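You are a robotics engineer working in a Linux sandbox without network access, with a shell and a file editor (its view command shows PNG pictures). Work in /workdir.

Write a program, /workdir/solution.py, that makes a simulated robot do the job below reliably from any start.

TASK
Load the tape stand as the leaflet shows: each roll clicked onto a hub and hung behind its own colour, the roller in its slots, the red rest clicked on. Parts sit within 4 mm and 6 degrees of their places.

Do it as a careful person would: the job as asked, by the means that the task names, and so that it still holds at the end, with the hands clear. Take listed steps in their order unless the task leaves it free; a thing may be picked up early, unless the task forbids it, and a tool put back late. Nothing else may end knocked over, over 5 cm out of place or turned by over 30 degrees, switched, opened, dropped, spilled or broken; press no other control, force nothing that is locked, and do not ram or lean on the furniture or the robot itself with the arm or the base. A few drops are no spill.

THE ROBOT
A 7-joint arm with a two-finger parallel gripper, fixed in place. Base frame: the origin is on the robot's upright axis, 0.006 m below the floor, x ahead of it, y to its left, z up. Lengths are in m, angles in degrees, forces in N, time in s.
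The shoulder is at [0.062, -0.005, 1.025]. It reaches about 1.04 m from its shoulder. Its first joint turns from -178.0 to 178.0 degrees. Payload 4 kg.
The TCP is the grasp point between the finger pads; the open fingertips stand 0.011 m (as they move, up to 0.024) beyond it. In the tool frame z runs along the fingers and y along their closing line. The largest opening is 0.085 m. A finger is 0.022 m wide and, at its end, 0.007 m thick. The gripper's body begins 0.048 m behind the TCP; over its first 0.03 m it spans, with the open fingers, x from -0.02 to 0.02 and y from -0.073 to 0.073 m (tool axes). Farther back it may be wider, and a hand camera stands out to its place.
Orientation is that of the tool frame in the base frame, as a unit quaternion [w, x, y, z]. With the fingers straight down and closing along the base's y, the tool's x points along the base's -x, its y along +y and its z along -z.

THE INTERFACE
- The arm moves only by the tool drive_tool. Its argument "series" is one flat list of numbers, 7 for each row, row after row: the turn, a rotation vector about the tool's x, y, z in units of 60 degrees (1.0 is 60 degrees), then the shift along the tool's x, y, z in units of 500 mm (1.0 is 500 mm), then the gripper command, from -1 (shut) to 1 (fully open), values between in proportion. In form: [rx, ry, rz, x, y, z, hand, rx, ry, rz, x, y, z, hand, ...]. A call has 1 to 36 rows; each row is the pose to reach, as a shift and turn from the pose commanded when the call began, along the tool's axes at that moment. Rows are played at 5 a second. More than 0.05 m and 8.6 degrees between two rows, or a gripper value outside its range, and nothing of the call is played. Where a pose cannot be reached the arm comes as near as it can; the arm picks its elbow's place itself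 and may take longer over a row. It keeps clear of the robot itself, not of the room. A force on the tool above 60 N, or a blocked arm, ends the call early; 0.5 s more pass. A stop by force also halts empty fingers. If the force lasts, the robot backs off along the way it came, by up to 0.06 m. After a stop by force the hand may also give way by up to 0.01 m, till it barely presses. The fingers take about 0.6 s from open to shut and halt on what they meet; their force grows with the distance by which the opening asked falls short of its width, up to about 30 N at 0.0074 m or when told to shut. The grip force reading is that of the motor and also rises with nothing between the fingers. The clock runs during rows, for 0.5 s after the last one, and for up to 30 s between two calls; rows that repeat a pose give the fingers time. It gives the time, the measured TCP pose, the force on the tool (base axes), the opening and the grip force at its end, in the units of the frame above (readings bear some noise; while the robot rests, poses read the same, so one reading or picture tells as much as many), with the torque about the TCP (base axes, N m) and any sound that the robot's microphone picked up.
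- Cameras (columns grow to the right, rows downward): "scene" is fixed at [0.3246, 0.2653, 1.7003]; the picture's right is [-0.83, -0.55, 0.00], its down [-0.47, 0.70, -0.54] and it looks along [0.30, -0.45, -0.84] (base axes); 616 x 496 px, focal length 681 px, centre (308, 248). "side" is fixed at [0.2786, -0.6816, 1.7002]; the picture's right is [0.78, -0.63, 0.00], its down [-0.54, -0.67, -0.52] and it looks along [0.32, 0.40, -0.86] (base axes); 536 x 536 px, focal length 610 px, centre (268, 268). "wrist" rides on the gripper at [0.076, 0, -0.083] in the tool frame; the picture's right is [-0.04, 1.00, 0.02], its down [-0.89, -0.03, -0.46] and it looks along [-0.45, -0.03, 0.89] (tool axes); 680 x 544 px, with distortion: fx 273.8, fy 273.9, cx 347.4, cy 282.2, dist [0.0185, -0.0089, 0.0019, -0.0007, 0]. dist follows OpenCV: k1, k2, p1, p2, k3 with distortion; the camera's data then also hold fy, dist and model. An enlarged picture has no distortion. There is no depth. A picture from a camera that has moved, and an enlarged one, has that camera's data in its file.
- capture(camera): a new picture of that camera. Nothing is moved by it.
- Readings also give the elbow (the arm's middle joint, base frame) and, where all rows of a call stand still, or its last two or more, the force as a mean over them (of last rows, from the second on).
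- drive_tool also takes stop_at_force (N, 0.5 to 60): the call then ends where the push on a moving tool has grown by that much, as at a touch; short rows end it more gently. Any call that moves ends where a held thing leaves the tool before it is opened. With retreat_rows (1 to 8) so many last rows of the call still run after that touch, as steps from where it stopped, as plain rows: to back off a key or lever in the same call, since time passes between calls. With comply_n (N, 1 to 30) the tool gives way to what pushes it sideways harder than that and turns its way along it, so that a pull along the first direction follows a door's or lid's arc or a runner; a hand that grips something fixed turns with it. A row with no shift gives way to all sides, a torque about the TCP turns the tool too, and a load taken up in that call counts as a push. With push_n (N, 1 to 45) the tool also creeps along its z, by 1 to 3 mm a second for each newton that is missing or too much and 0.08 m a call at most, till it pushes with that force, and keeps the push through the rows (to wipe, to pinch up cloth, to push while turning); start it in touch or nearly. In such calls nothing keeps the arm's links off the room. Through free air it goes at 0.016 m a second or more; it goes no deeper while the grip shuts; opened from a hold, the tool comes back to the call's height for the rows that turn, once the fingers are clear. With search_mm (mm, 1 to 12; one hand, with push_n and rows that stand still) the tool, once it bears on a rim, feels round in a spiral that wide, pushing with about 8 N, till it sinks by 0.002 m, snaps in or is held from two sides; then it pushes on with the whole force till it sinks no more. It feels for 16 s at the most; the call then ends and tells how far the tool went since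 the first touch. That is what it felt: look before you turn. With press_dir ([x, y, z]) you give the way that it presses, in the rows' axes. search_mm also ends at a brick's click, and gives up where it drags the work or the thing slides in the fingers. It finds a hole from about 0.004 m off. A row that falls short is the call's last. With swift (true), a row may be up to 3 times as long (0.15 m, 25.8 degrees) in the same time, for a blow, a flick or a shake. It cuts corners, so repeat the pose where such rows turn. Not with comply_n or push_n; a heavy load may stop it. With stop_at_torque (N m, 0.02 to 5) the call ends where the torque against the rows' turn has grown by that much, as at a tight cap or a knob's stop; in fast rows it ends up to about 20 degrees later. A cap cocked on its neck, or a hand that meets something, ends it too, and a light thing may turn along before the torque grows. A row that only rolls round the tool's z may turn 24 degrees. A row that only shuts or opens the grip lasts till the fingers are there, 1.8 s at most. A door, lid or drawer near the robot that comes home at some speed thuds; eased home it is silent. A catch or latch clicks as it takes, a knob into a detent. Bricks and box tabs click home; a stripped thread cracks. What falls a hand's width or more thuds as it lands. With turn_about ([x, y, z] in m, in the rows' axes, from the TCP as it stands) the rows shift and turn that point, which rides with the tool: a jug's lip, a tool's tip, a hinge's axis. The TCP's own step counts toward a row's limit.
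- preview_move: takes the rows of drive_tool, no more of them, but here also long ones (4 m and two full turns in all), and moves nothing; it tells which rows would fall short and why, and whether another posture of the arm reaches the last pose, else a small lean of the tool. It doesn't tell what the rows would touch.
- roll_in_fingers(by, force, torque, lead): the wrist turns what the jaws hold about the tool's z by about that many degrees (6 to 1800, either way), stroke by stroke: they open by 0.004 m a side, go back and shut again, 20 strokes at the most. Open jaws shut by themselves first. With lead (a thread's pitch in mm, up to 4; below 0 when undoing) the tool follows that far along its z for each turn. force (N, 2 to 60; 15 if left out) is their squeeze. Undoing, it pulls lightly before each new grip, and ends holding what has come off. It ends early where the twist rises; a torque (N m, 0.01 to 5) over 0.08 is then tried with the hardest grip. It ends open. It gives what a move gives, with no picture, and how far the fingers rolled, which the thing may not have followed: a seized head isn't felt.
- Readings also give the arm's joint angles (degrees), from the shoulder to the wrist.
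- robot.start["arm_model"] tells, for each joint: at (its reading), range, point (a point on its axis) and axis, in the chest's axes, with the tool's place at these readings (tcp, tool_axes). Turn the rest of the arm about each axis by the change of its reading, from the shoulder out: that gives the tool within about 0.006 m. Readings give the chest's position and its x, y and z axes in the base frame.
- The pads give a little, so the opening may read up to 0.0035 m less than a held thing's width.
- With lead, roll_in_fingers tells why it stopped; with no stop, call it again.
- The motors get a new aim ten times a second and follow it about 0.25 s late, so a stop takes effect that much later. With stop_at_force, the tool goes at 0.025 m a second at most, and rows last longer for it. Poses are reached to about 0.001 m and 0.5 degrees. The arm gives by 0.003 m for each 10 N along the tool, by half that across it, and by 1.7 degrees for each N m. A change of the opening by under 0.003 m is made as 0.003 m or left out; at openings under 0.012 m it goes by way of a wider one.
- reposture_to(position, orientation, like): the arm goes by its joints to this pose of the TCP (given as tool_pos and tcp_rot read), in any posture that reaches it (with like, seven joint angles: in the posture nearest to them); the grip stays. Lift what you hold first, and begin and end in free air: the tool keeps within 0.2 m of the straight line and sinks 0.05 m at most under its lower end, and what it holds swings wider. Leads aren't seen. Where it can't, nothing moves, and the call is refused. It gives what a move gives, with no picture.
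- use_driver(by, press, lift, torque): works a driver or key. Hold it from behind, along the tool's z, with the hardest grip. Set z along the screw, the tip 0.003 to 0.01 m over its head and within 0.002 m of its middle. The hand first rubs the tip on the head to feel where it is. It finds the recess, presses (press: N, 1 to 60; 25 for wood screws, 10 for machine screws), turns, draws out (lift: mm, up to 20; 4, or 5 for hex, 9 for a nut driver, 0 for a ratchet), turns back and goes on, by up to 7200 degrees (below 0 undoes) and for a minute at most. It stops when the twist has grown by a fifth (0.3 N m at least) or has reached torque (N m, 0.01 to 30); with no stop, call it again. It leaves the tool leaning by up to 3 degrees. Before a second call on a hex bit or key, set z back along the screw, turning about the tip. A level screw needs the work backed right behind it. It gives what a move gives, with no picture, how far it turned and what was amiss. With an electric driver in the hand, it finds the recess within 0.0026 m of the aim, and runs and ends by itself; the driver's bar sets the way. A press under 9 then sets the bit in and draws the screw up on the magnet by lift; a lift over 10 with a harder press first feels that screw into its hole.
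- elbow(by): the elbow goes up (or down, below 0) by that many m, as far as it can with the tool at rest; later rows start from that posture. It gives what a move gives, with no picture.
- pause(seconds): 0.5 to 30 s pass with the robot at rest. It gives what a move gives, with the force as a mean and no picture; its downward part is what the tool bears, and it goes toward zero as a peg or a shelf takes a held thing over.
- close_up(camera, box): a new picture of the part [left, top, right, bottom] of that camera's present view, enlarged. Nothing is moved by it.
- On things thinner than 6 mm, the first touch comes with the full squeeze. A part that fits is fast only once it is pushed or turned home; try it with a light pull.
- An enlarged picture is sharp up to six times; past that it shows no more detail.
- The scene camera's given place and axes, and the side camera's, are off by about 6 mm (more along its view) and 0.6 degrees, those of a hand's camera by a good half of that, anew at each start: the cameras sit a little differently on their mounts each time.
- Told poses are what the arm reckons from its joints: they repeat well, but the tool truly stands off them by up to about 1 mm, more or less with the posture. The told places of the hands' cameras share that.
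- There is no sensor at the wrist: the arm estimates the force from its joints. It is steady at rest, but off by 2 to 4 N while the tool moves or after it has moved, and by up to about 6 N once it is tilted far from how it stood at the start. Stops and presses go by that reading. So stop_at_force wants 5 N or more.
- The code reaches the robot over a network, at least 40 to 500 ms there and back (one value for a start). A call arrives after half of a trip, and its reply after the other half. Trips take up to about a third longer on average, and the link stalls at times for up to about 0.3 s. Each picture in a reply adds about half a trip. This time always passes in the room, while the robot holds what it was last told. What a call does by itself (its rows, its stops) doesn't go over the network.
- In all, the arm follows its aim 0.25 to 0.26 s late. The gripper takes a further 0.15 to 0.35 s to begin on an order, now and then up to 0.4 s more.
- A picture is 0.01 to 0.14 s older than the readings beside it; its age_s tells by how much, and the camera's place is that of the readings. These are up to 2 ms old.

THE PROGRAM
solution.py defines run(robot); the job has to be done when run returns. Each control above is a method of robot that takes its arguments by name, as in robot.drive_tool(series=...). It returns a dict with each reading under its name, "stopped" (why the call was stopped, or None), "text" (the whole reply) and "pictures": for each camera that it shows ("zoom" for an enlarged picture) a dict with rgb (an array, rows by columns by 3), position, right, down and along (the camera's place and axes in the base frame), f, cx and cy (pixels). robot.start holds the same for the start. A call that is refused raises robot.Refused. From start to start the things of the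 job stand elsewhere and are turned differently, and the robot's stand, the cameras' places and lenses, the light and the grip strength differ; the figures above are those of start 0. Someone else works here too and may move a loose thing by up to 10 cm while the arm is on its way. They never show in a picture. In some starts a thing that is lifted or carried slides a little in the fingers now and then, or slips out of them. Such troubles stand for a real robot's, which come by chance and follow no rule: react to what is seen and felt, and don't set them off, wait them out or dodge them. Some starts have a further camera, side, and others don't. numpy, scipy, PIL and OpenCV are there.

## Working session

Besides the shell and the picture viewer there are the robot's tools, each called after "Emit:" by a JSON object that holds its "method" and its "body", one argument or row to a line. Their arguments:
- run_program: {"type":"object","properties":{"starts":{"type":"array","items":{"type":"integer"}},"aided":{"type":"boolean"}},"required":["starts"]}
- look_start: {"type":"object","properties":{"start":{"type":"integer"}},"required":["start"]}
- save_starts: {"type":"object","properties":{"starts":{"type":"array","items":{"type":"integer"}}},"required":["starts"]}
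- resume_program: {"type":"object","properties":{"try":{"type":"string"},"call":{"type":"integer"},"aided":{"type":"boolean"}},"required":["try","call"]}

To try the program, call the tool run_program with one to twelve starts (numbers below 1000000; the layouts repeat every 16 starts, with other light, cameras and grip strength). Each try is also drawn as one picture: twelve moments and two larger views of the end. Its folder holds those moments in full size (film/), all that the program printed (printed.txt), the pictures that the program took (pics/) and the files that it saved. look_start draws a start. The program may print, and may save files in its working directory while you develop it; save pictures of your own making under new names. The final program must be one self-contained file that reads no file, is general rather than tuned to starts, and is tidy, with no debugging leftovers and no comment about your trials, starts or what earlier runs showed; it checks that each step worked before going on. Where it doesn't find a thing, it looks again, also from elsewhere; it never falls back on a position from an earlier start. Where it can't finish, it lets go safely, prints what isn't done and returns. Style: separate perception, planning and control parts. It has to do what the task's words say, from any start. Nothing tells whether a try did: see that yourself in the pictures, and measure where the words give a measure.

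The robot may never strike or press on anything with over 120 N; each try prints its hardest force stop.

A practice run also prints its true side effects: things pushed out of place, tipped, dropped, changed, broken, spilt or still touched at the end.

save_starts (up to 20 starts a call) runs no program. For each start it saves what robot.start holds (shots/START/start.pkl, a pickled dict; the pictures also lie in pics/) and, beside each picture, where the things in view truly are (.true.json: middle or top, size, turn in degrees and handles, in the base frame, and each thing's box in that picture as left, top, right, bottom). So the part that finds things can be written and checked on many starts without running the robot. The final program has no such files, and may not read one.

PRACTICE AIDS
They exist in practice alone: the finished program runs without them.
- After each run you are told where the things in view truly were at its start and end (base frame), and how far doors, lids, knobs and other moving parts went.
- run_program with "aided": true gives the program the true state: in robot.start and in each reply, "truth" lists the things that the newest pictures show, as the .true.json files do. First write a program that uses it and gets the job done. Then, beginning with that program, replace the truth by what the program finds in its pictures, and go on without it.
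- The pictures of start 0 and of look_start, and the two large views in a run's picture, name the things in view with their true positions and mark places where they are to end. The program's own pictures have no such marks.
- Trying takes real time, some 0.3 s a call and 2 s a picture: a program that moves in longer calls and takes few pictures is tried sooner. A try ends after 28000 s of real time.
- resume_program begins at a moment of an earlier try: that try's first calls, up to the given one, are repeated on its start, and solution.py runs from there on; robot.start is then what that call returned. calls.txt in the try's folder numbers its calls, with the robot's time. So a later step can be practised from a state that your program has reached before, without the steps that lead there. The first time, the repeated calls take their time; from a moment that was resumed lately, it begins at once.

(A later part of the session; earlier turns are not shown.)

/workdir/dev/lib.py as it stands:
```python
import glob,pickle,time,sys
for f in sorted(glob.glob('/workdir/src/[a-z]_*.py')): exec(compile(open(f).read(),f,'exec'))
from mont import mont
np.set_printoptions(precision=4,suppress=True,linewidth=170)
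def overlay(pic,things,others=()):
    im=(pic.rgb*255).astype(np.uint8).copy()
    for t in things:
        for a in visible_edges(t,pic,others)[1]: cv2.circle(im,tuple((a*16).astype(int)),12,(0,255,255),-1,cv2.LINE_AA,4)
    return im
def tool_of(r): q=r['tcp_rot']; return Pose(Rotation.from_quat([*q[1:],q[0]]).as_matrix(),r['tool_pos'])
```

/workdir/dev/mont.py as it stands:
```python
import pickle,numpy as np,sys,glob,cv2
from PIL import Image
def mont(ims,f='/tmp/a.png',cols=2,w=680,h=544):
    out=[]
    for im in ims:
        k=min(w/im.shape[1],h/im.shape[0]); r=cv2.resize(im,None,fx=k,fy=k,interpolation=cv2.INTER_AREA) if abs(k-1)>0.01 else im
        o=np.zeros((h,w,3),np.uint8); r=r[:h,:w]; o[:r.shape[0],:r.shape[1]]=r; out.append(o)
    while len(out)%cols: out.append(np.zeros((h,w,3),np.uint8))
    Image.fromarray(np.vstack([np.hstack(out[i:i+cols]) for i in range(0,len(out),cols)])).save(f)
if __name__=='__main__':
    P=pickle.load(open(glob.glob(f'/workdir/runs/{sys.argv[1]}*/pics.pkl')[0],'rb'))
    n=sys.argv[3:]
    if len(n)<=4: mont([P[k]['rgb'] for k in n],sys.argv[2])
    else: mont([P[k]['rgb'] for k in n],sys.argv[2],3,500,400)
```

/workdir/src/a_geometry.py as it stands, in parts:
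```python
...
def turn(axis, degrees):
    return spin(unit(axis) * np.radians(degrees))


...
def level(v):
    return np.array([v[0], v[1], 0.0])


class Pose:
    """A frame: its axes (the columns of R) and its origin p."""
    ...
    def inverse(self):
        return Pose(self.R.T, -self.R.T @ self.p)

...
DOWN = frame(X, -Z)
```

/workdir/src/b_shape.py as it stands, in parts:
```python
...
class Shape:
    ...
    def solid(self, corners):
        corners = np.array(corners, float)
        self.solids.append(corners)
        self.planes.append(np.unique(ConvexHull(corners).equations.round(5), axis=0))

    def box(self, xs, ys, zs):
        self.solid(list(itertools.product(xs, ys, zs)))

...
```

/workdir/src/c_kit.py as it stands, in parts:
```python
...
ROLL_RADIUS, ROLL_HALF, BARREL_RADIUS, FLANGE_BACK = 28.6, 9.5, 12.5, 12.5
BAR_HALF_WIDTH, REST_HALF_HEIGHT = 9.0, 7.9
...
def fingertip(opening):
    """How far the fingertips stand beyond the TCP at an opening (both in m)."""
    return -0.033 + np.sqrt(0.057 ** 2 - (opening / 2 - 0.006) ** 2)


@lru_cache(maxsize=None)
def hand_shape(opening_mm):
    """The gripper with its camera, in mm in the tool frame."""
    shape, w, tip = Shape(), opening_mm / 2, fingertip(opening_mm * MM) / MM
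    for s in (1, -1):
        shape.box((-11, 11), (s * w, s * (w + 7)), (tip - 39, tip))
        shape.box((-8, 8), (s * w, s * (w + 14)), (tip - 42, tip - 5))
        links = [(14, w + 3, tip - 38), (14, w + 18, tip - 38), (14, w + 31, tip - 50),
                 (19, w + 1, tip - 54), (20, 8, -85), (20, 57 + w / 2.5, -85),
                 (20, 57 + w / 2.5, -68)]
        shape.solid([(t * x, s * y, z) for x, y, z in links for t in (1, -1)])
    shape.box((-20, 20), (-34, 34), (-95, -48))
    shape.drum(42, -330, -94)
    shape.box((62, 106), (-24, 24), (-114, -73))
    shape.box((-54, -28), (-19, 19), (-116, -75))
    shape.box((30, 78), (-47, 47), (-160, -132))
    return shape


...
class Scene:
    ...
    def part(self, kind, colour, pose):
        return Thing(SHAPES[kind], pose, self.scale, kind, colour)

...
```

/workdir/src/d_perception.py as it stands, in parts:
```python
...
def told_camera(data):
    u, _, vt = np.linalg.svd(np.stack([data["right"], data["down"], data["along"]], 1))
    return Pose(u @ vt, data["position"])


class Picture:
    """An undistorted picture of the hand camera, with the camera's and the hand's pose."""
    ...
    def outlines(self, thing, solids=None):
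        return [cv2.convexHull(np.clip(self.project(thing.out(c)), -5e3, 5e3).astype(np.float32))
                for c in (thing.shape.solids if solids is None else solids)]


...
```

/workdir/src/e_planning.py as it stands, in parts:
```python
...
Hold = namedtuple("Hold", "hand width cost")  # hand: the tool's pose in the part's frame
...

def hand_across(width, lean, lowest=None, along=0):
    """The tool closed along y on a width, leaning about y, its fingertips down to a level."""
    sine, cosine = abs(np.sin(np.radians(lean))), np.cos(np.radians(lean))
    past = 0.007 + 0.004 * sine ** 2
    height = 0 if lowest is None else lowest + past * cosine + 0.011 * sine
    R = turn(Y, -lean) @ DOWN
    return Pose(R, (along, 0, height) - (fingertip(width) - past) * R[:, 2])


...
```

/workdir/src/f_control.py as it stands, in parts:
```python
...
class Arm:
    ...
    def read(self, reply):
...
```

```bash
        cost = hold.cost + pick.cost + (roomiest(room, places).cost if pick.tool else 0)
        if cost < lowest:
            best, lowest = pick, cost
    return best


def plan_placing(scene, load, width, targets, near=None):
    """The stance that puts the held load at one of some poses."""
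    hold = Hold(load.pose.inverse(), width, 0)
    best = roomiest(Room(scene), stances(load.kind, targets, hold, HOVER, near))
    return best if best.tool else None


def plan_tamping(scene, part):
    """The stance in which the fingertips rest on top of a part, to press it home."""
    opening, top, axes = {"roll": (34 * part.scale, ROLL_HALF, Pose()),
                          "rest": (0.0, REST_HALF_HEIGHT, Pose(turn(Z, 90)))}[part.kind]
    options = []
    for lean in (0, 8, -8, 16):
        hold = Hold(axes @ hand_across(opening, lean, top * part.scale), opening, abs(lean) / 8)
        options += [stance._replace(cost=stance.cost + hold.cost, opening=opening)
                    for stance in stances(part.kind, [part.pose], hold, LIFT)]
    best = roomiest(Room(scene, part), sorted(options, key=lambda stance: stance.cost))
    return best if best.tool else None


# ---- Where parts go ----

class Seat(namedtuple("Seat", "anchor axes middle entry")):
    """A part's place on another thing, and the height over it at which they engage (mm)."""

    @property
    def pose(self):
        return Pose(self.anchor.pose.R @ self.axes, self.anchor.out(self.middle))


def seat_on_stand(scene, name):
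    if name == "rest":
        return Seat(scene.stand, np.eye(3), (PIN_X, 0, POST_TOP + REST_HALF_HEIGHT), 8)
    if name == "roller":
        return Seat(scene.stand, turn(X, 90), (ROLLER_X, 0, ROLLER_Z), 14)
    y = BAY_PITCH * (1 - scene.bay_colours.index(name))
    return Seat(scene.stand, turn(X, 90), (BAY_X, y, BAY_Z), 28)


def seat_on_hub(hub):
    return Seat(hub.at(Pose(p=hub.pose.p)), np.eye(3), (0, 0, 0), 20)


def seat_in_socket(socket):
    return Seat(socket, np.eye(3), (0, 0, SOCKET_TOP + FLANGE_BACK), 12)


def free_places(scene, part):
    """Poses in which a part could lie on the board, well clear of others; nearest first."""
    room, places = Room(scene, part), []
    tilt, height = RESTING[part.kind][0]
    spots = [scene.stand.out((x, y, height)) for x in range(-90, 91, 30)
             for y in range(-360, 361, 40) if abs(y) > 150]
    for spot in sorted(spots, key=lambda p: length(p - part.pose.p) + 2 * length(p - SHOULDER)):
        for R in resting_turns(tilt, 45):
            lying = part.at(Pose(scene.stand.pose.R @ R, spot))
            on_board = all(abs(scene.floor_at(p) - scene.floor_at(spot)) < MM
                           for p in lying.corners()[::3])
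            if on_board and room.around(lying) > 0.02:
                places.append(lying.pose)
        if len(places) >= 16:
            break
    return places
E
cat > src/f_control.py <<'E'


# ======================================================================================
# Control
# ======================================================================================

class Setback(Exception):
    """A step did not work; the job looks again and retries it."""


class Arm:
    """Moves the arm and the gripper, and keeps their latest readings."""

    TOUCH_FORCE = 7

    def __init__(self, robot):
        self.robot = robot
        self.command = 1.0
        self.load = None  # The held part, with its pose in the tool frame.
        self.clicks = 0
        self.read(robot.start)

    def read(self, reply):
        w, *xyz = reply["tcp_rot"]
        self.tool = Pose(Rotation.from_quat([*xyz, w]).as_matrix(), reply["tool_pos"])
        self.joints = np.array(reply["joint angles"], float)
        self.force = np.array(reply["contact_force"], float)
        self.opening = float(np.clip(reply["grip_width"], 0, FULL_OPENING))
        self.stopped = reply.get("stopped")
        self.clicks += bool(re.search(r"heard:.*(snap|click)", reply.get("text", "")))
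        if self.load and self.opening < 0.006:
            name, self.load = self.load.name, None
            raise Setback(f"the {name} slipped out of the fingers")

    def play(self, shift, degrees=(0, 0, 0), rows=1, rest=0, **options):
        """Shift (base axes) and turn (tool axes) the tool in even rows, then rest for some."""
        row = np.r_[np.asarray(degrees) / 60, self.tool.R.T @ shift / 0.5]
        shares = np.minimum(np.arange(1, rows + rest + 1) / rows, 1)
        series = np.c_[np.outer(shares, row), np.full(len(shares), self.command)]
        self.read(self.robot.drive_tool(series=series.ravel().tolist(), **options))

    def line(self, goal, step=0.02, rest=0, **options):
        """Go straight to a pose. Tells whether the way was free."""
        distance, degrees = self.tool.gap(goal)
        rows = 1 + int(max(distance / step, degrees / 6))
        while rows:
            share = min(rows, 32) / rows
            self.play(share * (goal.p - self.tool.p), share * turn_of(self.tool.R.T @ goal.R),
                      min(rows, 32), rest, **options)
            rows = 0 if self.stopped else max(rows - 32, 0)
        return not self.stopped

    def align(self, goal):
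        """Go straight to a pose nearby, and correct what the arm misses it by."""
        for _ in range(3):
            distance, degrees = self.tool.gap(goal)
            if distance > 0.0003 or degrees > 0.15:
                self.line(goal, 0.012, rest=2)

    def feel(self, goal, step=0.003):
        """Go slowly to a pose, or up to a touch. Tells how far from it the tool is then."""
        self.line(goal, step, stop_at_force=self.TOUCH_FORCE)
        return length(goal.p - self.tool.p)

    def swing_to(self, joints):
        """Go by the joints to a posture, in legs short enough to keep to the planned way."""
        legs = 1 + int(abs(joints - self.joints).max() / 70)
        for q in np.linspace(self.joints, joints, legs + 1)[1:]:
            goal = tool_for(q)
            *xyz, w = Rotation.from_matrix(goal.R).as_quat().tolist()
            try:
                self.read(self.robot.reposture_to(position=goal.p.tolist(), orientation=[w, *xyz],
                                                  like=q.tolist()))
            except self.robot.Refused:
                self.line(goal, 0.03)
            if self.stopped:
                raise Setback(f"the arm was stopped on its way: {self.stopped}")

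    def open_to(self, opening):
        command = float(np.clip(2 * opening / FULL_OPENING - 1, -1, 1))
        if command != self.command:
            self.command, self.load = command, None
            self.play(np.zeros(3))

    def back_off(self, distance=APPROACH):
        self.line(self.tool.shifted(-distance * self.tool.z), 0.012, rest=1)

    def press(self, unloaded, limit, travel):
        """Push down harder and harder, giving way sideways, till there is a click, the
        force reaches a limit or the tool has gone too far. Tells whether it clicked."""
        start, clicks, pushed = self.tool.p, self.clicks, np.zeros(3)
        for _ in range(20):
            force = self.force - unloaded
            if self.clicks > clicks or force[2] > limit or start[2] - self.tool.p[2] > travel:
                break
            shift = 0.00015 * level(force) - 0.0025 * Z
            self.play(shift, rest=1)
            pushed = np.zeros(3) if self.stopped else pushed + shift
        self.play(self.tool.p - start - pushed, rows=4, rest=1)
        return self.clicks > clicks


class Camera:
    """Takes pictures with the hand camera."""

    def __init__(self, robot, arm):
        self.robot, self.arm = robot, arm
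        self.lens = robot.start["pictures"]["wrist"]
        self.bracket = arm.tool.inverse() @ told_camera(self.lens)
        self.correction = Pose()

    def take(self, points=None, margin=0.015):
        """A picture of all that is in view, or an enlarged one round some points."""
        size = np.array(np.shape(self.lens["rgb"])[1::-1])
        low, high = np.zeros(2), size
        if points is not None:
            local = (self.arm.tool @ self.bracket @ self.correction).into(points)
            zoom = self.lens["f"] / np.maximum(local[:, 2:], 0.03)
            pixels = local[:, :2] * zoom + (self.lens["cx"], self.lens["cy"])
            low = np.clip((pixels - margin * zoom).min(0), 0, size)
            high = np.clip((pixels + margin * zoom).max(0), 0, size)
            half = np.maximum(high - low, max(size[0] / 6, (high - low).max() / 2)) / 2
            middle = np.clip((low + high) / 2, half, size - half)
            low, high = middle - half, middle + half
        reply = self.robot.close_up(camera="wrist", box=[int(v) for v in (*low, *high)])
        return Picture(reply["pictures"]["zoom"], self.bracket, self.correction, self.arm.opening)
E
cat > src/g_job.py <<'E'


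# ======================================================================================
# The job
# ======================================================================================

class Job:
    ATTEMPTS = 8
    SMALLEST_SCALE = 0.85 * MM

    # Spots over which to look for parts, in the stand's frame.
    SPOTS = [(10, 270), (0, -310), (0, 0), (-200, 230), (-200, -230), (0, 480), (0, -480)]

    def __init__(self, robot):
        self.robot = robot
        self.arm = Arm(robot)
        self.camera = Camera(robot, self.arm)
        self.scene = None

    # ---- Getting about ----

    def travel(self, goal):
        arm = self.arm
        distance, degrees = arm.tool.gap(goal)
        if distance > 0.012 or degrees > 6:
            route = plan_route(self.scene, arm.tool, goal, arm.load)
            if route is None:
                raise Setback("there is no clear way for the hand")
            if length(tool_for(route[0]).p - arm.tool.p) > 0.003:
                arm.line(tool_for(route[0]))
            for joints in route[1:]:
                arm.swing_to(joints)
        if not arm.line(goal, rest=2) or length(goal.p - arm.tool.p) > 0.01:
            raise Setback("the hand did not get to its place")

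    def view(self, point, distance, twist=0, slant=0):
        tool = plan_view(self.scene, self.camera.bracket, point, distance, twist, slant)
        if tool:
            self.travel(tool)
        return tool is not None

    # ---- Looking ----

    def sight_stand(self):
        for yaw, tilt in itertools.product((0, -30, 30), (30, 45, 12)):
            lookout = Pose(turn(Y, -tilt) @ DOWN, (0.42, 0, 1.14)).turned(turn(Z, yaw), SHOULDER)
            self.arm.swing_to(joints_for(lookout.matrix())[0])
            self.arm.line(lookout, rest=2)
            wide = self.camera.take()
            for patch in green_patches(wide)[:4]:
                guess = stand_guesses(wide, patch, self.SMALLEST_SCALE)[0]
                picture = self.camera.take(guess.corners(), 0.04)
                stand = find_stand(picture, self.SMALLEST_SCALE)
                if stand:
                    return picture, fit(stand, picture, CLOSE).thing
        raise Setback("the stand is not in sight")

    def measure_stand(self):
        """Find the stand's pose and size, and the camera's error, from several sides."""
        sightings = [self.sight_stand()]
        self.scene = Scene(sightings[0][1], read_label(*sightings[0]))
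        for distance, twist, slant in [(0.25, 0, 15), (0.22, 75, 0), (0.18, 0, 0), (0.22, -75, 0)]:
            stand = self.scene.stand
            if not self.view(stand.out((0, 0, 30)), distance, twist, slant):
                continue
            picture = self.camera.take(stand.corners(), 0.06 if len(sightings) == 1 else 0.01)
            seen = find_stand(picture, stand.scale) or stand
            seen, support = fit(seen, picture, CLOSE)
            if support > 0.5:
                sightings.append((picture, seen))
                stand, self.camera.correction, disagreement = calibrate(sightings)
                self.scene = Scene(stand, read_label(picture, seen) or self.scene.bay_colours)
        if len(sightings) < 4 or disagreement > 3 or not self.scene.bay_colours:
            raise Setback("the views of the stand do not agree")

    def survey(self):
        """Note the loose parts that are in view, and forget those that have gone."""
        scene, wide = self.scene, self.camera.take()
        overview = Overview(wide, scene)
        missed = [part for part in scene.loose
                  if wide.shows(part.cloud(), scene.things(part)).mean() > 0.6]
        for kind, colour in scene.wanted():
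            for _, guesses in overview.find(kind, colour)[:6 if kind == "hub" else 3]:
                picture = self.camera.take(guesses[0].corners(), 0.02)
                part = identify(guesses, picture, scene)
                if part:
                    missed = [other for other in missed if not scene.same(other, part)]
                    scene.note(part)
                    if kind != "hub":
                        break
        for part in missed:
            scene.forget(part)

    def find(self, name):
        """The loose parts of a name. Looks over the bench if none is known."""
        scene = self.scene
        usual = scene.stand.out((*self.SPOTS[name in ("roller", "rest")], 0))
        last = scene.last_seen.get(name, usual)
        spots = sorted((scene.stand.out((x, y, 0)) for x, y in self.SPOTS),
                       key=lambda spot: length(spot - last))
        views = [(spot, 0.3, twist, slant) for twist, slant in ((0, 0), (60, 25), (-60, 10))
                 for spot in spots]
        while not scene.named(name):
            if not views:
                raise Setback(f"the {name} is not in sight")
            if self.view(*views.pop(0)):
                self.arm.open_to(FULL_OPENING)
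                self.survey()
        return scene.named(name)

    def look_at_load(self):
        """Measure how the load sits in the fingers."""
        arm = self.arm
        expected = arm.load.at(arm.tool @ arm.load.pose)
        picture = self.camera.take(expected.corners())
        seen = best_fit(slid_poses(expected, arm.tool), picture, CLOSE, enough=0.65)
        if seen.support < 0.4:
            raise Setback(f"the {expected.name} is not seen in the fingers")
        arm.load = expected.at(arm.tool.inverse() @ seen.thing.pose)

    def look_at_seat(self, seat):
        """The seat as it is seen from here, which cancels the arm's own errors."""
        scene, anchor = self.scene, seat.anchor
        others = [thing for thing in scene.things(anchor) if thing is not anchor]
        others += carried(self.arm.tool, self.arm.load)[1:]
        seen = fit(anchor, self.camera.take(anchor.corners()), UPRIGHT, others)
        if seen.support < 0.4:
            scene.forget(anchor)
            raise Setback("the seat is not where it was")
        return seat._replace(anchor=seen.thing)

    def is_seated(self, part, seat):
        """Whether a picture shows a part in its seat."""
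        part = part.at(seat.pose)
        others = [thing for thing in self.scene.things(part) if thing.name != part.name]
        seen = fit(part, self.camera.take(part.corners()), CLOSE, others)
        return seen.support > 0.4 and is_near(seen.thing, part, 0.003, 4.5)

    # ---- Handling ----

    def pick(self, part, targets):
        """Take a part so that it can go to one of some poses. Tells whether there was a way."""
        arm, scene = self.arm, self.scene
        for _ in range(3):
            grip = plan_grip(scene, part, targets)
            if grip is None:
                return False
            self.travel(grip.tool.shifted(-APPROACH * grip.tool.z))
            arm.open_to(max(grip.opening, 0.05))
            scene.forget(part)
            planned, part = part, identify([part], self.camera.take(part.corners()), scene)
            if part is None:
                raise Setback(f"the {planned.name} is not where it was")
            scene.note(part)
            if is_near(part, planned, 0.004, 4):
                break
        tool = motion(planned, part) @ grip.tool
        scene.forget(part)
        arm.open_to(grip.opening)
        arm.align(tool.shifted(-0.035 * tool.z))
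        if arm.feel(tool, 0.005) < 0.003:
            arm.open_to(0)
            if -0.0045 < arm.opening - grip.hold.width < 0.003:
                arm.load = part.at(grip.hold.hand.inverse())
                arm.line(tool.shifted(LIFT * Z), 0.005)
                return True
            arm.open_to(grip.opening)
        arm.back_off()
        raise Setback(f"the fingers did not get hold of the {part.name}")

    def hover(self, targets, aside=0.0):
        """Bring the load over one of some poses, and see how it sits in the fingers there."""
        arm, stance = self.arm, None
        for _ in range(4):
            before = stance
            stance = plan_placing(self.scene, arm.load, arm.opening, targets,
                                  before and before.tool)
            if stance is None:
                raise Setback(f"the {arm.load.name} can't be placed as it is held")
            if before and before.tool.gap(stance.tool)[1] < 5:
                break
            self.travel(stance.tool.shifted(HOVER * Z - aside * unit(level(stance.tool.x))))
            self.look_at_load()
        return stance

    def insert(self, seat):
        """Lower the load into its seat. Gives the stance and the force that it began with."""
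        arm = self.arm
        for _ in range(3):
            self.hover([seat.pose], 0 if seat.anchor.shape is STAND else 0.03)
            seen = self.look_at_seat(seat)
            stance = plan_placing(self.scene, arm.load, arm.opening, [seen.pose], arm.tool)
            if stance is None:
                break
            tool = stance.tool
            arm.line(tool.shifted(HOVER * Z))
            entry = tool.shifted((seat.entry * seat.anchor.scale + 0.004) * Z)
            if arm.feel(entry, 0.005) < 0.003:
                arm.align(entry)
                unloaded = arm.force
                if arm.feel(tool, 0.002) < 0.003:
                    return stance, unloaded
            arm.line(tool.shifted(HOVER * Z), 0.008)
        raise Setback(f"the {arm.load.name} does not go into its seat")

    def release(self, stance):
        self.arm.open_to(stance.opening)
        self.arm.back_off()

    def set_down(self):
        """Lay the load on a free part of the board."""
        arm = self.arm
        stance = self.hover(free_places(self.scene, arm.load.at(arm.tool @ arm.load.pose)))
        arm.line(stance.tool.shifted(HOVER * Z))
        arm.feel(stance.tool)
        self.scene.last_seen[arm.load.name] = arm.tool.p
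        self.release(stance)

    def fetch(self, part, seat):
        """Carry a part into its seat; one that lies awkwardly is first laid out afresh."""
        if self.pick(part, [seat.pose]):
            return self.insert(seat)
        if self.pick(part, free_places(self.scene, part)):
            self.set_down()
        self.scene.forget(part)
        raise Setback(f"the {part.name} can't be taken to its seat as it lies")

    def click_on(self, part, seat):
        """Put a part on its seat and press it till it clicks."""
        arm, clicks = self.arm, self.arm.clicks
        stance, unloaded = self.fetch(part, seat)
        if arm.clicks == clicks and length(level(arm.tool.p - seat.pose.p)) < 0.03:
            arm.press(unloaded, 32, 0.005)
        self.release(stance)
        if arm.clicks == clicks:
            self.tamp(part.at(seat.pose))

    def tamp(self, part):
        """Press a part home with the fingertips."""
        arm = self.arm
        self.scene.note(part)
        stance = plan_tamping(self.scene, part)
        if stance is None:
            raise Setback(f"the {part.name} can't be reached to press it")
        self.travel(stance.tool.shifted(LIFT * Z))
        arm.open_to(stance.opening)
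        unloaded, clicks = arm.force, arm.clicks
        arm.feel(stance.tool, 0.002)
        if arm.clicks == clicks:
            arm.press(unloaded, 48, 0.009)
        arm.back_off()
        if arm.clicks == clicks:
            raise Setback(f"the {part.name} did not click")
        self.scene.forget(part)

    # ---- The steps ----

    def ready_hub(self):
        """A bare hub that stands in a socket; a stray one is put into a socket first."""
        scene = self.scene
        hubs = sorted(self.find("hub"), key=lambda hub: -hub.pose.p[1])
        for hub in hubs:
            if scene.socket_under(hub) and angle(hub.pose.z, Z) < 8:
                return hub
        room = Room(scene, hubs[0])
        seat = max((seat_in_socket(socket) for socket in scene.sockets[::-1]), key=lambda seat:
                   room.around(scene.part("roll", None, seat.pose.shifted(0.003 * Z))))
        self.release(self.fetch(hubs[0], seat)[0])
        if not self.is_seated(hubs[0], seat):
            raise Setback("the hub does not stand in its socket")
        hub = hubs[0].at(seat.pose)
        scene.note(hub)
        return hub

    def mount_roll(self, colour):
        scene = self.scene
        self.find(colour)
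        hub = self.ready_hub()
        seat = seat_on_hub(hub)
        self.click_on(self.find(colour)[0], seat)
        scene.forget(hub)
        scene.mounted.add(colour)
        scene.note(scene.part("spool", colour, seat.pose))

    def fit_part(self, name):
        """Put one part in its place on the stand."""
        scene, seat = self.scene, seat_on_stand(self.scene, name)
        if name in TAPE_COLOURS and name not in scene.mounted:
            self.mount_roll(name)
        part = self.find(name)[0]
        if name == "rest":
            self.click_on(part, seat)
        else:
            self.release(self.fetch(part, seat)[0])
        if not self.is_seated(part, seat):
            raise Setback(f"the {name} does not sit in its place")
        scene.placed[name] = part.at(seat.pose)

    def persist(self, step, *arguments):
        """Try a step till it works. Tells whether it did."""
        for _ in range(self.ATTEMPTS):
            try:
                if self.arm.load:
                    self.set_down()
                step(*arguments)
                return True
            except (Setback, self.robot.Refused) as setback:
                print(f"Trying again: {setback}.")
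        return False

    def withdraw(self):
        if self.scene:
            self.view(self.scene.stand.out((0, 0, 30)), 0.33, slant=15)

    def do(self):
        if not self.persist(self.measure_stand):
            print("Not done: the stand was not found, so nothing is loaded.")
            return
        names = [*self.scene.bay_colours, "roller", "rest"]
        for name in names:
            if not self.persist(self.fit_part, name):
                break
        self.persist(self.withdraw)
        missing = [name for name in names if name not in self.scene.placed]
        print(f"Not done: {', '.join(missing)}." if missing else "The tape stand is loaded.")


def run(robot):
    Job(robot).do()
E
python - <<'E'
import re
def sub(f,a,b):
    s=open(f).read(); assert a in s,(f,a); open(f,'w').write(s.replace(a,b,1))
sub('src/a_geometry.py','import itertools\n','import itertools\nimport re\n')
sub('src/b_shape.py','self.kind, self.colour = kind, colour','self.kind, self.colour, self.name = kind, colour, colour or kind')
sub('src/c_kit.py','''        self.loose, self.placed = [], {}
''','''        self.loose, self.placed, self.last_seen = [], {}, {}
        self.mounted = set()  # The colours of the rolls that are clicked onto a hub.
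''')
sub('src/c_kit.py','''        if a.kind == "hub" or b.kind == "hub":
            return length(a.pose.p - b.pose.p) < 0.018
        return (a.colour or a.kind) == (b.colour or b.kind)
''','''        return a.name == b.name and (a.kind != "hub" or length(a.pose.p - b.pose.p) < 0.018)

    def named(self, name):
        return [part for part in self.loose if part.name == name]

    def wanted(self):
        """The kind and colour of each sort of part that is still loose."""
        sorts = [("spool" if colour in self.mounted else "roll", colour) for colour in TAPE_COLOURS]
        sorts += [("hub", None)] * (len(self.mounted) < 3) + [("roller", None), ("rest", None)]
        return [(kind, colour) for kind, colour in sorts if (colour or kind) not in self.placed]
''')
sub('src/c_kit.py','''        self.loose.append(part)
''','''        self.loose.append(part)
        self.last_seen[part.name] = part.pose.p
''')
sub('src/d_perception.py','FIXED = Leeway(0.8, 0.8, 0.15, 0.2, 2.5)','UPRIGHT = Leeway(2, 0.5, 0.1, 0.3, 4)')
open('src/d_perception.py','a').write('''

def axis_of(part):
    return part.pose.y if part.kind == "rest" else part.pose.z


def is_near(part, other, distance, degrees):
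    return (length(part.pose.p - other.pose.p) < distance
            and angle(axis_of(part), axis_of(other)) < degrees)


def motion(before, after):
    """The motion from one sighting of a part to the next, without spin about its axis."""
    R = swing(axis_of(before), axis_of(after))
    return Pose(R, after.pose.p - R @ before.pose.p)


def identify(guesses, picture, scene):
    """The part whose edges an enlarged picture shows near one of some guesses, if any."""
    others = scene.things(guesses[0])
    best = best_fit(guesses, picture, ROUGH, others, enough=0.8)
    part, support = fit(best.thing, picture, CLOSE, others)
    return levelled(part) if support > 0.5 else None


def levelled(part):
    """A part that is nearly level or upright, made exactly so."""
    pose = part.pose
    if part.kind == "roller":
        ways = [(pose.z, level(pose.z))]
    else:
        ways = [(axis, side * Z) for axis in (pose.z, pose.x)[:1 + (part.kind == "rest")]
                for side in (1, -1)]
    for axis, true in ways:
        if angle(axis, true) < (2 if part.kind == "roller" else 4):
            return part.at(pose.turned(swing(axis, true)))
    return part
''')
E
cat > dev/hooks.py <<'E'

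# ---------------- dev hooks ----------------
import pickle, time, traceback
np.set_printoptions(precision=1, suppress=True, linewidth=200)
_G = {"job": None, "truth": {}, "n": 0, "t": 0}
def _log(*a): print(f"[{_G['n']} {_G['t']:.0f}s]", *a)
def _d(t):
    if t is None: return "None"
    sc = _G["job"].scene
    a = axis_of(t); p = t.pose.p * 1e3
    if sc: p = sc.stand.pose.into(t.pose.p) * 1e3; a = sc.stand.pose.R.T @ a
    s = f"{t.kind or 'fix'}/{t.colour or ''} {p} tilt {angle(a, Z):.1f} hd {heading(a):.1f}"
    if t.kind == "rest": s += f" up {angle(t.pose.z, Z):.1f}"
    T = [x for x in _G["truth"] or [] if t.name and t.name in x["name"]]
    if T:
        x = min(T, key=lambda x: length(t.pose.p - x["centre"]))
        s += f" ERR {(t.pose.p - x['centre']) * 1e3} Ttilt {x.get('tilt')}"
    return s
class _Rec:
    def __init__(s, robot):
        s._r = robot; s.start = robot.start; s.Refused = robot.Refused; s.calls = [("start", {}, s._strip(robot.start))]
    def _strip(s, r):
        r = dict(r); r["pictures"] = {k: {a: b for a, b in v.items() if a != "rgb"} for k, v in (r.get("pictures") or {}).items()}; return r
    def __getattr__(s, name):
        def call(**kw):
            _G["n"] += 1
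            try: r = getattr(s._r, name)(**kw)
            except s.Refused as e:
                s.calls.append((name, kw, str(e))); _log("REFUSED", name, e); raise
            s.calls.append((name, kw, s._strip(r)))
            _G["t"] = r.get("t", _G["t"])
            if r.get("pictures"): _G["truth"] = r.get("truth")
            else:
                ex = [l for l in r["text"].split("\n") if l and not l.startswith(("t:", "tool_pos", "tcp_rot", "contact_f", "wrist_t", "grip_", "joint", "elbow", "chest", "mean", "force"))]
                ex = [l for l in ex if not re.match(r"(played|done|moved|ok)", l, re.I)]
                if r.get("stopped") or any(w in r["text"] for w in ("heard", "reach", "short")): _log("NOTE", name, r.get("stopped"), [e[:140] for e in ex], "F", r["contact_force"], "w", r["grip_width"])
            return r
        return call
def _wrap(owner, name, after, before=None):
    f = owner[name] if isinstance(owner, dict) else getattr(owner, name)
    def g(*a, **k):
        if before: before(*a, **k)
        t = time.process_time(); r = f(*a, **k); _G["cpu"] = time.process_time() - t
        if after: after(r, *a, **k)
        return r
    if isinstance(owner, dict): owner[name] = g
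    else: setattr(owner, name, g)
def _st(s):
    if s is None: return "None"
    return f"cost {s.cost:.1f} tilt {angle(s.tool.z, -Z):.0f} camhd {heading(s.tool.x):.0f} hold {s.hold.hand.p * 1e3} open {s.opening * 1e3:.0f} q {joints_for(s.tool.matrix())[0].round()} cpu {_G['cpu']:.1f}"
_g = globals()
def _fit(r, thing, pic, *a, **k): _G["fit"] = r; _G["pic"] = pic
_wrap(_g, "fit", _fit)
_wrap(_g, "best_fit", lambda r, *a, **k: _G.update(fit=r))
_wrap(_g, "calibrate", lambda r, s: _log("calib", len(s), f"sup {_G['fit'].support:.2f}", r[0].pose.p * 1e3, f"scale {r[0].scale * 1e3:.4f}", r[1].p * 1e3, turn_of(r[1].R), f"worst {r[2]:.2f}"))
_wrap(_g, "identify", lambda r, g, *a, **k: _log("identify", "OK" if r else "no", len(g), f"sup {_G['fit'].support:.2f}", _d(r or _G["fit"].thing), f"cpu {_G['cpu']:.1f}"))
for _n in ("plan_grip", "plan_tamping"): _wrap(_g, _n, lambda r, *a, _n=_n, **k: _log(_n, _st(r)))
_wrap(_g, "plan_placing", lambda r, *a, **k: (r is None or len(a) < 5 or a[4] is None) and _log("plan_placing", _st(r)))
_wrap(_g, "plan_route", lambda r, sc, *a: (r is None or _G["cpu"] > 2) and _log("route", r and [round(tool_for(q).p[2] - sc.stand.pose.p[2], 3) for q in r], f"cpu {_G['cpu']:.1f}"))
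def _lb(j, *a): _G["load"] = j.arm.load
def _la(r, j, *a):
    a, b = _G["load"], j.arm.load
    _log("load", f"sup {_G['fit'].support:.2f}", "slid", (b.pose.p - a.pose.p) * 1e3, f"{angle(axis_of(a), axis_of(b)):.1f}deg", _d(b.at(j.arm.tool @ b.pose)), f"w {j.arm.opening * 1e3:.1f} cpu {_G['cpu']:.1f}")
_wrap(Job, "look_at_load", _la, _lb)
_wrap(Job, "look_at_seat", lambda r, j, s: _log("seat", f"sup {_G['fit'].support:.2f}", (r.pose.p - s.pose.p) * 1e3, turn_of(r.pose.R @ s.pose.R.T)))
_wrap(Job, "is_seated", lambda r, j, p, s, *a: _log("seated", r, f"sup {_G['fit'].support:.2f}", (_G["fit"].thing.pose.p - s.pose.p) * 1e3, _d(_G["fit"].thing)))
_wrap(Job, "survey", lambda r, j, *a: _log("surveyed", [t.name for t in j.scene.loose], f"cpu {_G['cpu']:.1f}"))
_wrap(Job, "fit_part", None, lambda j, n: _log("=== STEP", n))
_wrap(Arm, "feel", lambda r, a, g, *b: _log("feel", (a.tool.p - g.p) * 1e3, f"{a.tool.gap(g)[1]:.2f}deg F", a.force))
_wrap(Arm, "open_to", lambda r, a, w: w == 0 and _log(f"closed {a.opening * 1e3:.1f} F", a.force))
def _pb(a, *r): _G["press"] = []; _G["p0"] = a.tool.p
def _pa(r, a, *x): _log("press", r, " ".join(_G.pop("press")))
_wrap(Arm, "press", _pa, _pb)
_wrap(Arm, "play", lambda r, a, *x, **k: "press" in _G and _G["press"].append(f"({(a.tool.p - _G['p0'])[2] * 1e3:.1f}:{a.force[0]:.0f},{a.force[1]:.0f},{a.force[2]:.0f})"))
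_wrap(Job, "__init__", lambda r, j, robot: _G.update(job=j))
_run = run
def run(robot):
    rec = _Rec(robot); _G.update(n=0, t=0)
    try: _run(rec)
    except Exception: traceback.print_exc(); print(traceback.format_exc())
    finally:
        _log("END cpu", round(time.process_time()))
        if not hasattr(robot, "replaying"): pickle.dump(rec.calls, open("calls.pkl", "wb"))
E
cat > dev/build.sh <<'E'
#!/bin/bash
# build.sh [final] [extra files]
cd /workdir
cat src/[a-z]_*.py > solution.py
if [ "$1" != final ]; then cat dev/hooks.py "$@" >> solution.py; fi
python -c "import ast;ast.parse(open('solution.py').read())" && wc -l solution.py
E
chmod +x dev/build.sh; sed -i 's/if not hasattr(robot, "replaying"):/if type(robot).__name__ != "Replay":/' dev/hooks.py; dev/build.sh
cat > dev/t6.py <<'E'
from lib import *
import json
def things(s):
    seen={}
    for c in ['scene','side']:
        try:
            for t in json.load(open(f'../shots/{s}/pics/000_{c}.true.json'))['things']: seen[(t['name'],tuple(t['centre']))]=t
        except FileNotFoundError: pass
    return list(seen.values())
def scene_of(s):
    T=things(s); rl=[t for t in T if 'roller' in t['name']][0]; k=rl['size'][2]/201; Rs=turn(Z,rl['yaw'])
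    sc=Scene(Thing(STAND,Pose(Rs,rl['centre']-Rs@np.array([-55,-280,14.5])*k),k),list(TAPE_COLOURS))
    for t in T:
        n=t['name']
        if 'hub' in n: sc.note(sc.part('hub',None,Pose(turn(Y,t.get('tilt',0)),t['centre'])))
        elif 'marking' in n: sc.note(sc.part('roll',n.split()[0],Pose(p=t['centre'])))
        elif 'roller' in n: sc.note(sc.part('roller',None,Pose(Rs@turn(X,90),t['centre'])))
        elif 'rest' in n: sc.note(sc.part('rest',None,Pose(turn(Z,t['yaw']),t['centre'])))
    for t in sc.loose:
        if t.kind in('roll','rest'): t.pose.p[2]=sc.stand.pose.p[2]+k*RESTING[t.kind][0][1]
    return sc
def st(s): return 'NONE' if s is None else f"c{s.cost:.1f} t{angle(s.tool.z,-Z):.0f} h{heading(s.tool.x):.0f} o{s.opening*1e3:.0f}"
def go(sc,part,seat,out):
    t=time.time(); g=plan_grip(sc,part,[seat.pose]); t=time.time()-t; p=r=None; sc.forget(part); t2=time.time()
    if g:
        load=part.at(g.hold.hand.inverse()); p=plan_placing(sc,load,g.hold.width,[seat.pose])
        if p: r=plan_route(sc,g.tool.shifted(LIFT*Z),p.tool.shifted(HOVER*Z),load)
    out.append(f"{part.kind} {st(g)}"+(f" a{(g.hold.hand.p*1e3).round()}" if g and part.kind in('rest',) else '')+f" > {st(p)} r{r and [int(1e3*(tool_for(q).p[2]-sc.stand.pose.p[2])) for q in r]} {t:.1f}+{time.time()-t2:.1f}s")
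if __name__=='__main__':
  for s in map(int,sys.argv[1:]):
    sc=scene_of(s); out=[]
    for c,so in zip(TAPE_COLOURS,sc.sockets[::-1]):
        hub=sc.part('hub',None,seat_in_socket(so).pose); go(sc,sc.named(c)[0],seat_on_hub(hub),out); sc.forget(hub)
        sp=sc.part('spool',c,hub.pose); seat=seat_on_stand(sc,c); go(sc,sp,seat,out); sc.placed[c]=sp.at(seat.pose)
    for n in('roller','rest'):
        p=sc.named(n)[0]; seat=seat_on_stand(sc,n); go(sc,p,seat,out)
        if n=='roller': sc.placed[n]=p.at(seat.pose)
    out.append('tamp '+st(plan_tamping(sc,p.at(seat.pose))))
    print(s,' | '.join(out))
E
cd dev && python t6.py 0 4 5 13
```

```text
/dev/vda        252G  1.8G   80G   3% /
1782 solution.py
0 roll c0.1 t0 h30 o64 > c0.0 t0 h15 o64 r[83, 83] 0.0+0.0s | spool c1.4 t65 h-91 o64 > c0.5 t29 h-89 o64 r[104, 114, 114] 0.0+0.1s | roll c0.0 t0 h0 o64 > c0.0 t0 h15 o64 r[83, 83] 0.0+0.0s | spool c1.4 t65 h-96 o64 > c0.8 t32 h-87 o64 r[124, 134, 133] 0.0+0.1s | roll c0.0 t10 h0 o64 > c0.0 t10 h15 o64 r[84, 84] 0.0+0.0s | spool c1.4 t65 h-101 o64 > c1.8 t35 h-85 o64 r[124, 135, 135] 0.1+0.2s | roller c0.4 t15 h84 o30 > c0.8 t10 h84 o30 r[86, 92, 99] 0.7+0.1s | rest c0.5 t30 h-27 o30 a[-0. -8. 22.] > c2.6 t30 h-96 o23 r[88, 112, 106] 0.2+0.1s | tamp c0.1 t0 h84 o0
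4 roll c0.0 t10 h30 o73 > c0.0 t10 h0 o73 r[103, 103] 0.0+0.0s | spool c1.3 t65 h-82 o73 > c0.6 t32 h-83 o73 r[126, 137, 136] 0.0+0.1s | roll c0.1 t0 h-45 o73 > c0.0 t0 h0 o73 r[101, 101] 0.0+0.1s | spool c1.7 t65 h-67 o73 > c1.0 t35 h-81 o73 r[146, 156, 156] 0.1+0.3s | roll c0.0 t10 h0 o73 > c0.0 t10 h0 o73 r[103, 103] 0.0+0.0s | spool NONE > NONE rNone 0.1+0.0s | roller c0.4 t18 h85 o32 > c0.6 t22 h-89 o32 r[88, 148, 104] 0.5+0.1s | rest c2.0 t60 h-13 o32 a[ -0. -33.  16.] > c2.6 t60 h-92 o25 r[123, 230, 123] 0.2+0.1s | tamp c0.1 t0 h88 o0
5 roll c0.2 t0 h-45 o72 > c0.0 t0 h0 o72 r[101, 101] 0.0+0.1s | spool c1.1 t60 h-54 o72 > c0.4 t31 h-73 o72 r[127, 137, 136] 0.0+0.1s | roll c0.2 t10 h30 o72 > c0.0 t10 h0 o72 r[103, 103] 0.0+0.1s | spool c0.9 t55 h-64 o72 > c0.7 t38 h-69 o72 r[148, 157, 156] 0.0+0.2s | roll c0.0 t10 h0 o72 > c0.0 t10 h0 o72 r[103, 103] 0.0+0.1s | spool c1.4 t65 h-54 o72 > c0.6 t29 h-72 o72 r[146, 156, 156] 0.1+0.2s | roller c0.1 t5 h101 o32 > c0.2 t10 h-79 o32 r[126, 125] 0.5+0.3s | rest c3.8 t40 h9 o54 a[ 0. 10. 20.] > c1.8 t40 h-79 o25 r[107, 152, 110] 0.2+0.1s | tamp c0.1 t0 h-79 o0
13 roll c0.0 t0 h15 o64 > c0.0 t0 h-30 o64 r[83, 83] 0.0+0.0s | spool c0.8 t50 h73 o64 > c1.0 t41 h86 o64 r[114, 115, 113] 0.1+0.1s | roll c0.0 t0 h0 o64 > c0.0 t0 h-30 o64 r[83, 83] 0.0+0.0s | spool c1.5 t65 h-107 o64 > c0.4 t27 h-97 o64 r[124, 135, 134] 0.0+0.2s | roll c0.0 t0 h0 o64 > c0.0 t0 h-30 o64 r[83, 83] 0.0+0.0s | spool c1.5 t65 h-117 o64 > c0.6 t29 h-95 o64 r[124, 134, 134] 0.0+0.2s | roller c0.2 t0 h78 o30 > c0.8 t10 h78 o30 r[86, 90, 99] 0.9+0.1s | rest c0.3 t30 h-8 o30 a[ 0. 10. 21.] > c2.5 t30 h-102 o23 r[108, 138, 108] 0.4+0.1s | tamp c0.1 t0 h78 o0
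```

```bash
cd /workdir/dev && cat > t7.py <<'E'
from lib import *
D=pickle.load(open('../runs/006_start1/pics.pkl','rb'))
ims=[]
for k in ('hang','above'):
    d=D[k]; tool=Pose(d['tool'][1],d['tool'][0]); br=tool.inverse()@told_camera(d)
    p=Picture(d,br,Pose(),0.0561); im=cv2.convertScaleAbs((p.rgb**0.6*255).astype(np.uint8)).copy()
    for o in p.outlines(p.hand)[:2]: cv2.polylines(im,[o.astype(np.int32)],True,(255,255,0),1)
    ims.append(im)
mont(ims)
E
python t7.py
```

```text
(no output)
```

View /tmp/a.png

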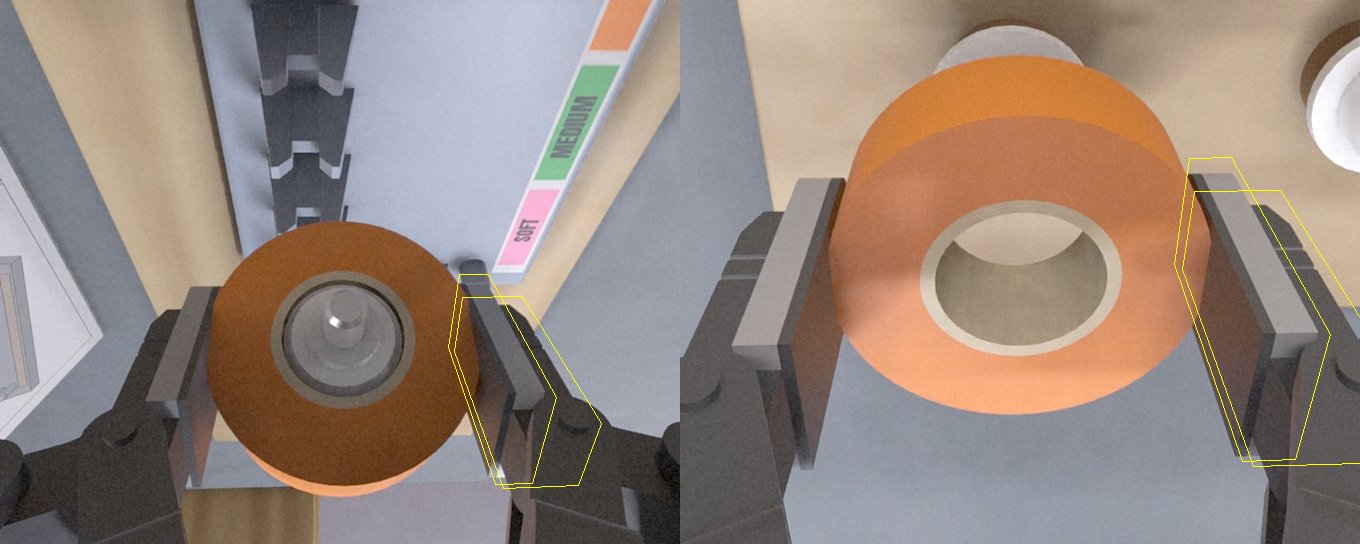

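```bash
cd /workdir && cat > dev/ed.py <<'E'
import glob
def sub(f,a,b):
    f=glob.glob(f'/workdir/src/{f}_*.py')[0] if len(f)==1 else f
    s=open(f).read(); assert s.count(a)==1,(f,s.count(a),a); open(f,'w').write(s.replace(a,b,1))
def between(f,a,b,new):
    "replace from start of a up to (not including) b"
    f=glob.glob(f'/workdir/src/{f}_*.py')[0] if len(f)==1 else f
    s=open(f).read(); i=s.index(a); j=s.index(b,i+1) if b else len(s); open(f,'w').write(s[:i]+new+s[j:])
E
cd dev && python - <<'E'
from ed import *
sub('c','''        shape.box((-8, 8), (s * w, s * (w + 14)), (tip - 42, tip - 5))
''','''        rib = [(7, w, tip - 5), (7, w + 10.5, tip - 5), (7, w + 13, tip - 14),
               (8, w + 14, tip - 42), (8, w, tip - 42)]
''')
sub('c','''        shape.solid([(t * x, s * y, z) for x, y, z in links for t in (1, -1)])
''','''        for corners in (rib, links):
            shape.solid([(t * x, s * y, z) for x, y, z in corners for t in (1, -1)])
''')
between('e','def hand_across','@lru_cache(maxsize=None)\ndef symmetries','''def hand_across(width, lean, lowest=None, along=0, short=0):
    """The tool closed along y on a width, leaning about y, its fingertips down to a level."""
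    sine, cosine = abs(np.sin(np.radians(lean))), np.cos(np.radians(lean))
    past = 0.007 + 0.004 * sine ** 2 - short
    height = 0 if lowest is None else lowest + past * cosine + 0.011 * sine
    R = turn(Y, -lean) @ DOWN
    return Pose(R, (along, 0, height) - (fingertip(width) - past) * R[:, 2])


def holds(kind, scale):
    """The ways to hold a kind of part."""
    if kind in ("roller", "rest"):
        width = 2 * BAR_HALF_WIDTH * scale
        axes, depth = {"roller": (Pose(turn(Y, 90)), BAR_HALF_WIDTH * scale),
                       "rest": (Pose(turn(Z, 90)), REST_HALF_HEIGHT * scale)}[kind]
        # A bar is held a little toward the camera, which then sees that end of it.
        return [Hold(axes @ hand_across(width, lean, over - depth, along * scale), width,
                     extra + ((along - 20) / 35) ** 2 + ((lean - 10) / 60) ** 2)
                for lean in range(-10, 61, 10) for along in (-80, -60, -40, -20, 0, 20, 40, 65)
                for over, extra in ((0.0022, 0), (0.005, 0.4)) if along + 2 * lean >= 20]
    width = 2 * scale * (BARREL_RADIUS if kind == "hub" else ROLL_RADIUS)
    if kind == "spool":
        return [Hold(hand_across(width, side * lean, short=short), width, extra + 0.4 * (side < 0))
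                for lean in (50, 55, 60, 65, 70, 80, 90, 100, 110, 120, 130) for side in (1, -1)
                for short, extra in ((0, 0), (0.004, 0.8))]
    return [Hold(hand_across(width, lean, 0.0025 - ROLL_HALF * scale), width, (lean / 40) ** 2)
            for lean in (-45, -30, -20, -10, 0, 10, 20, 30, 45, 60, 68)]


''')
E
time python t6.py $(seq 0 15) | sed -e 's/roll c[^|]*| //g' -e 's/ r\[[^]]*\] [0-9.+]*s//g'
```

```text
0 spool c1.4 t65 h-91 o64 > c0.5 t29 h-89 o64 | spool c1.4 t65 h-96 o64 > c0.8 t32 h-87 o64 | spool c1.4 t65 h-101 o64 > c1.8 t35 h-85 o64 | roller c0.2 t11 h83 o30 > c1.0 t18 h81 o30 | rest c0.5 t30 h-27 o30 a[-0. -8. 24.] > c1.5 t30 h-96 o30 | tamp c0.1 t0 h84 o0
1 spool c1.3 t60 h-94 o70 > c0.4 t30 h-96 o70 | spool c1.1 t55 h-99 o70 > c0.8 t40 h-86 o70 | spool c2.0 t65 h-119 o70 > c0.7 t32 h-90 o70 | roller c0.3 t5 h81 o32 > c0.3 t10 h81 o32 | rest c0.7 t40 h-7 o32 a[ 0. 10. 23.] > c1.6 t40 h-99 o32 | tamp c0.1 t0 h81 o0
2 spool c1.1 t60 h-66 o71 > c0.4 t30 h-86 o71 | spool c0.8 t50 h-61 o71 > c0.7 t41 h-78 o71 | spool c1.1 t55 h-81 o71 > c0.8 t38 h-76 o71 | roller c0.1 t0 h94 o32 > c0.3 t10 h-86 o32 | rest c0.4 t30 h13 o32 a[ 0. 12. 21.] > c1.8 t30 h-86 o25 | tamp c0.1 t0 h-86 o0
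3 spool c1.3 t60 h-86 o64 > c0.4 t30 h-91 o64 | spool c1.0 t50 h94 o64 > c0.8 t42 h-79 o64 | spool c1.3 t60 h-106 o64 > c0.6 t31 h-85 o64 | roller c0.1 t5 h-91 o30 > c0.9 t10 h89 o30 | rest c0.2 t20 h-41 o30 a[ 0. 12. 24.] > c1.5 t20 h-91 o30 | tamp c0.1 t0 h89 o0
4 spool c1.3 t65 h-82 o73 > c0.6 t32 h-83 o73 | spool c1.7 t65 h-67 o73 > c1.0 t35 h-81 o73 | spool c2.2 t70 h-67 o73 > c2.1 t36 h-82 o73 | roller c0.4 t18 h85 o32 > c0.4 t18 h85 o32 | rest c2.0 t60 h-13 o32 a[ -0. -33.  16.] > c2.5 t60 h-92 o25 | tamp c0.1 t0 h88 o0
5 spool c1.1 t60 h-54 o72 > c0.4 t31 h-73 o72 | spool c0.9 t55 h-64 o72 > c0.7 t38 h-69 o72 | spool c1.4 t65 h-54 o72 > c0.6 t29 h-72 o72 | roller c0.1 t5 h101 o32 > c0.2 t10 h-79 o32 | rest c3.8 t40 h9 o54 a[ 0. 10. 20.] > c1.8 t40 h-79 o25 | tamp c0.1 t0 h-79 o0
6 spool c1.4 t60 h-79 o66 > c0.4 t30 h-84 o66 | spool c1.2 t50 h-84 o66 > c0.6 t40 h-84 o66 | spool c1.4 t55 h-99 o66 > c0.5 t35 h-81 o66 | roller c0.1 t0 h-84 o30 > c0.6 t5 h-84 o30 | rest c0.0 t10 h-29 o30 a[ 0. 15. 23.] > c1.4 t10 h-84 o30 | tamp c0.1 t0 h-84 o0
7 spool c1.1 t60 h-69 o71 > c0.4 t30 h-94 o71 | spool c1.0 t55 h-84 o71 > c0.5 t35 h-91 o71 | spool c1.1 t55 h-94 o71 > c0.6 t36 h-87 o71 | roller c0.1 t0 h86 o32 > c0.3 t10 h86 o32 | rest c0.4 t20 h13 o32 a[ 0. 14. 21.] > c1.6 t20 h86 o25 | tamp c0.1 t0 h86 o0
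8 spool c1.2 t60 h-83 o73 > c0.7 t36 h-77 o73 | spool c1.3 t60 h-93 o73 > c1.2 t38 h-74 o73 | spool c2.2 t70 h-63 o73 > c1.4 t32 h-79 o73 | roller c0.6 t28 h-95 o33 > c0.3 t22 h-92 o33 | rest NONE > NONE rNone 0.4+0.0s | tamp c0.1 t0 h-88 o0
9 spool c1.1 t60 h-82 o65 > c0.5 t31 h-91 o65 | spool c1.2 t60 h-92 o65 > c0.7 t33 h-89 o65 | spool c1.3 t65 h-97 o65 > c0.8 t32 h-88 o65 | roller c0.2 t11 h-98 o30 > c0.7 t14 h85 o30 | rest c0.2 t20 h-44 o30 a[-0. -6. 24.] > c1.3 t20 h83 o30 | tamp c0.1 t0 h83 o0
10 spool c1.1 t60 h-55 o67 > c0.4 t30 h-77 o67 | spool c0.8 t50 h-60 o67 > c0.7 t42 h-68 o67 | spool c1.1 t60 h-75 o67 > c0.5 t33 h-72 o67 | roller c0.1 t5 h-80 o31 > c0.5 t10 h-80 o31 | rest c0.1 t20 h-21 o31 a[ 0. 13. 24.] > c1.6 t20 h100 o31 | tamp c0.1 t0 h-80 o0
11 spool c1.2 t60 h-89 o71 > c0.6 t33 h-91 o71 | spool c1.3 t60 h-79 o71 > c0.9 t38 h-85 o71 | spool c1.8 t65 h-74 o71 > c1.7 t35 h-88 o71 | roller c0.5 t15 h81 o32 > c0.3 t10 h81 o32 | rest c0.7 t40 h-61 o32 a[ 0. 10. 20.] > c2.0 t40 h-99 o25 | tamp c0.1 t0 h81 o0
12 spool c1.1 t60 h-65 o69 > c0.5 t30 h-82 o69 | spool c1.0 t55 h-75 o69 > c0.6 t38 h-75 o69 | spool c1.5 t65 h-60 o69 > c0.5 t29 h-78 o69 | roller c0.1 t5 h95 o31 > c0.4 t10 h-85 o31 | rest c0.3 t30 h-46 o31 a[ 0. 11. 21.] > c2.0 t30 h-85 o24 | tamp c0.1 t0 h-85 o0
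13 spool c1.3 t60 h-102 o64 > c0.4 t30 h-99 o64 | spool c1.5 t65 h-107 o64 > c0.4 t27 h-97 o64 | spool c1.5 t65 h-117 o64 > c0.6 t29 h-95 o64 | roller c0.2 t0 h78 o30 > c0.8 t10 h78 o30 | rest c0.3 t20 h-8 o30 a[-0. -6. 24.] > c1.4 t20 h78 o30 | tamp c0.1 t0 h78 o0
14 spool c1.2 t60 h-74 o72 > c0.4 t30 h-91 o72 | spool c1.1 t55 h-89 o72 > c0.5 t36 h-87 o72 | spool c1.4 t60 h-99 o72 > c0.6 t33 h-86 o72 | roller c0.1 t0 h86 o32 > c0.2 t10 h86 o32 | rest c0.3 t30 h-48 o32 a[ 0. 12. 20.] > c1.6 t30 h86 o25 | tamp c0.1 t0 h86 o0
15 spool c1.2 t60 h-67 o71 > c0.4 t30 h-82 o71 | spool c1.0 t50 h-72 o71 > c0.7 t41 h-74 o71 | spool c1.2 t55 h-92 o71 > c0.8 t38 h-72 o71 | roller c0.1 t0 h98 o32 > c0.3 t10 h-82 o32 | rest NONE > NONE rNone 0.7+0.0s | tamp c0.1 t0 h-82 o0
real	0m43.649s
user	0m43.120s
sys	0m0.692s
```

```bash
cd /workdir && dev/build.sh
```

```text
1785 solution.py
```

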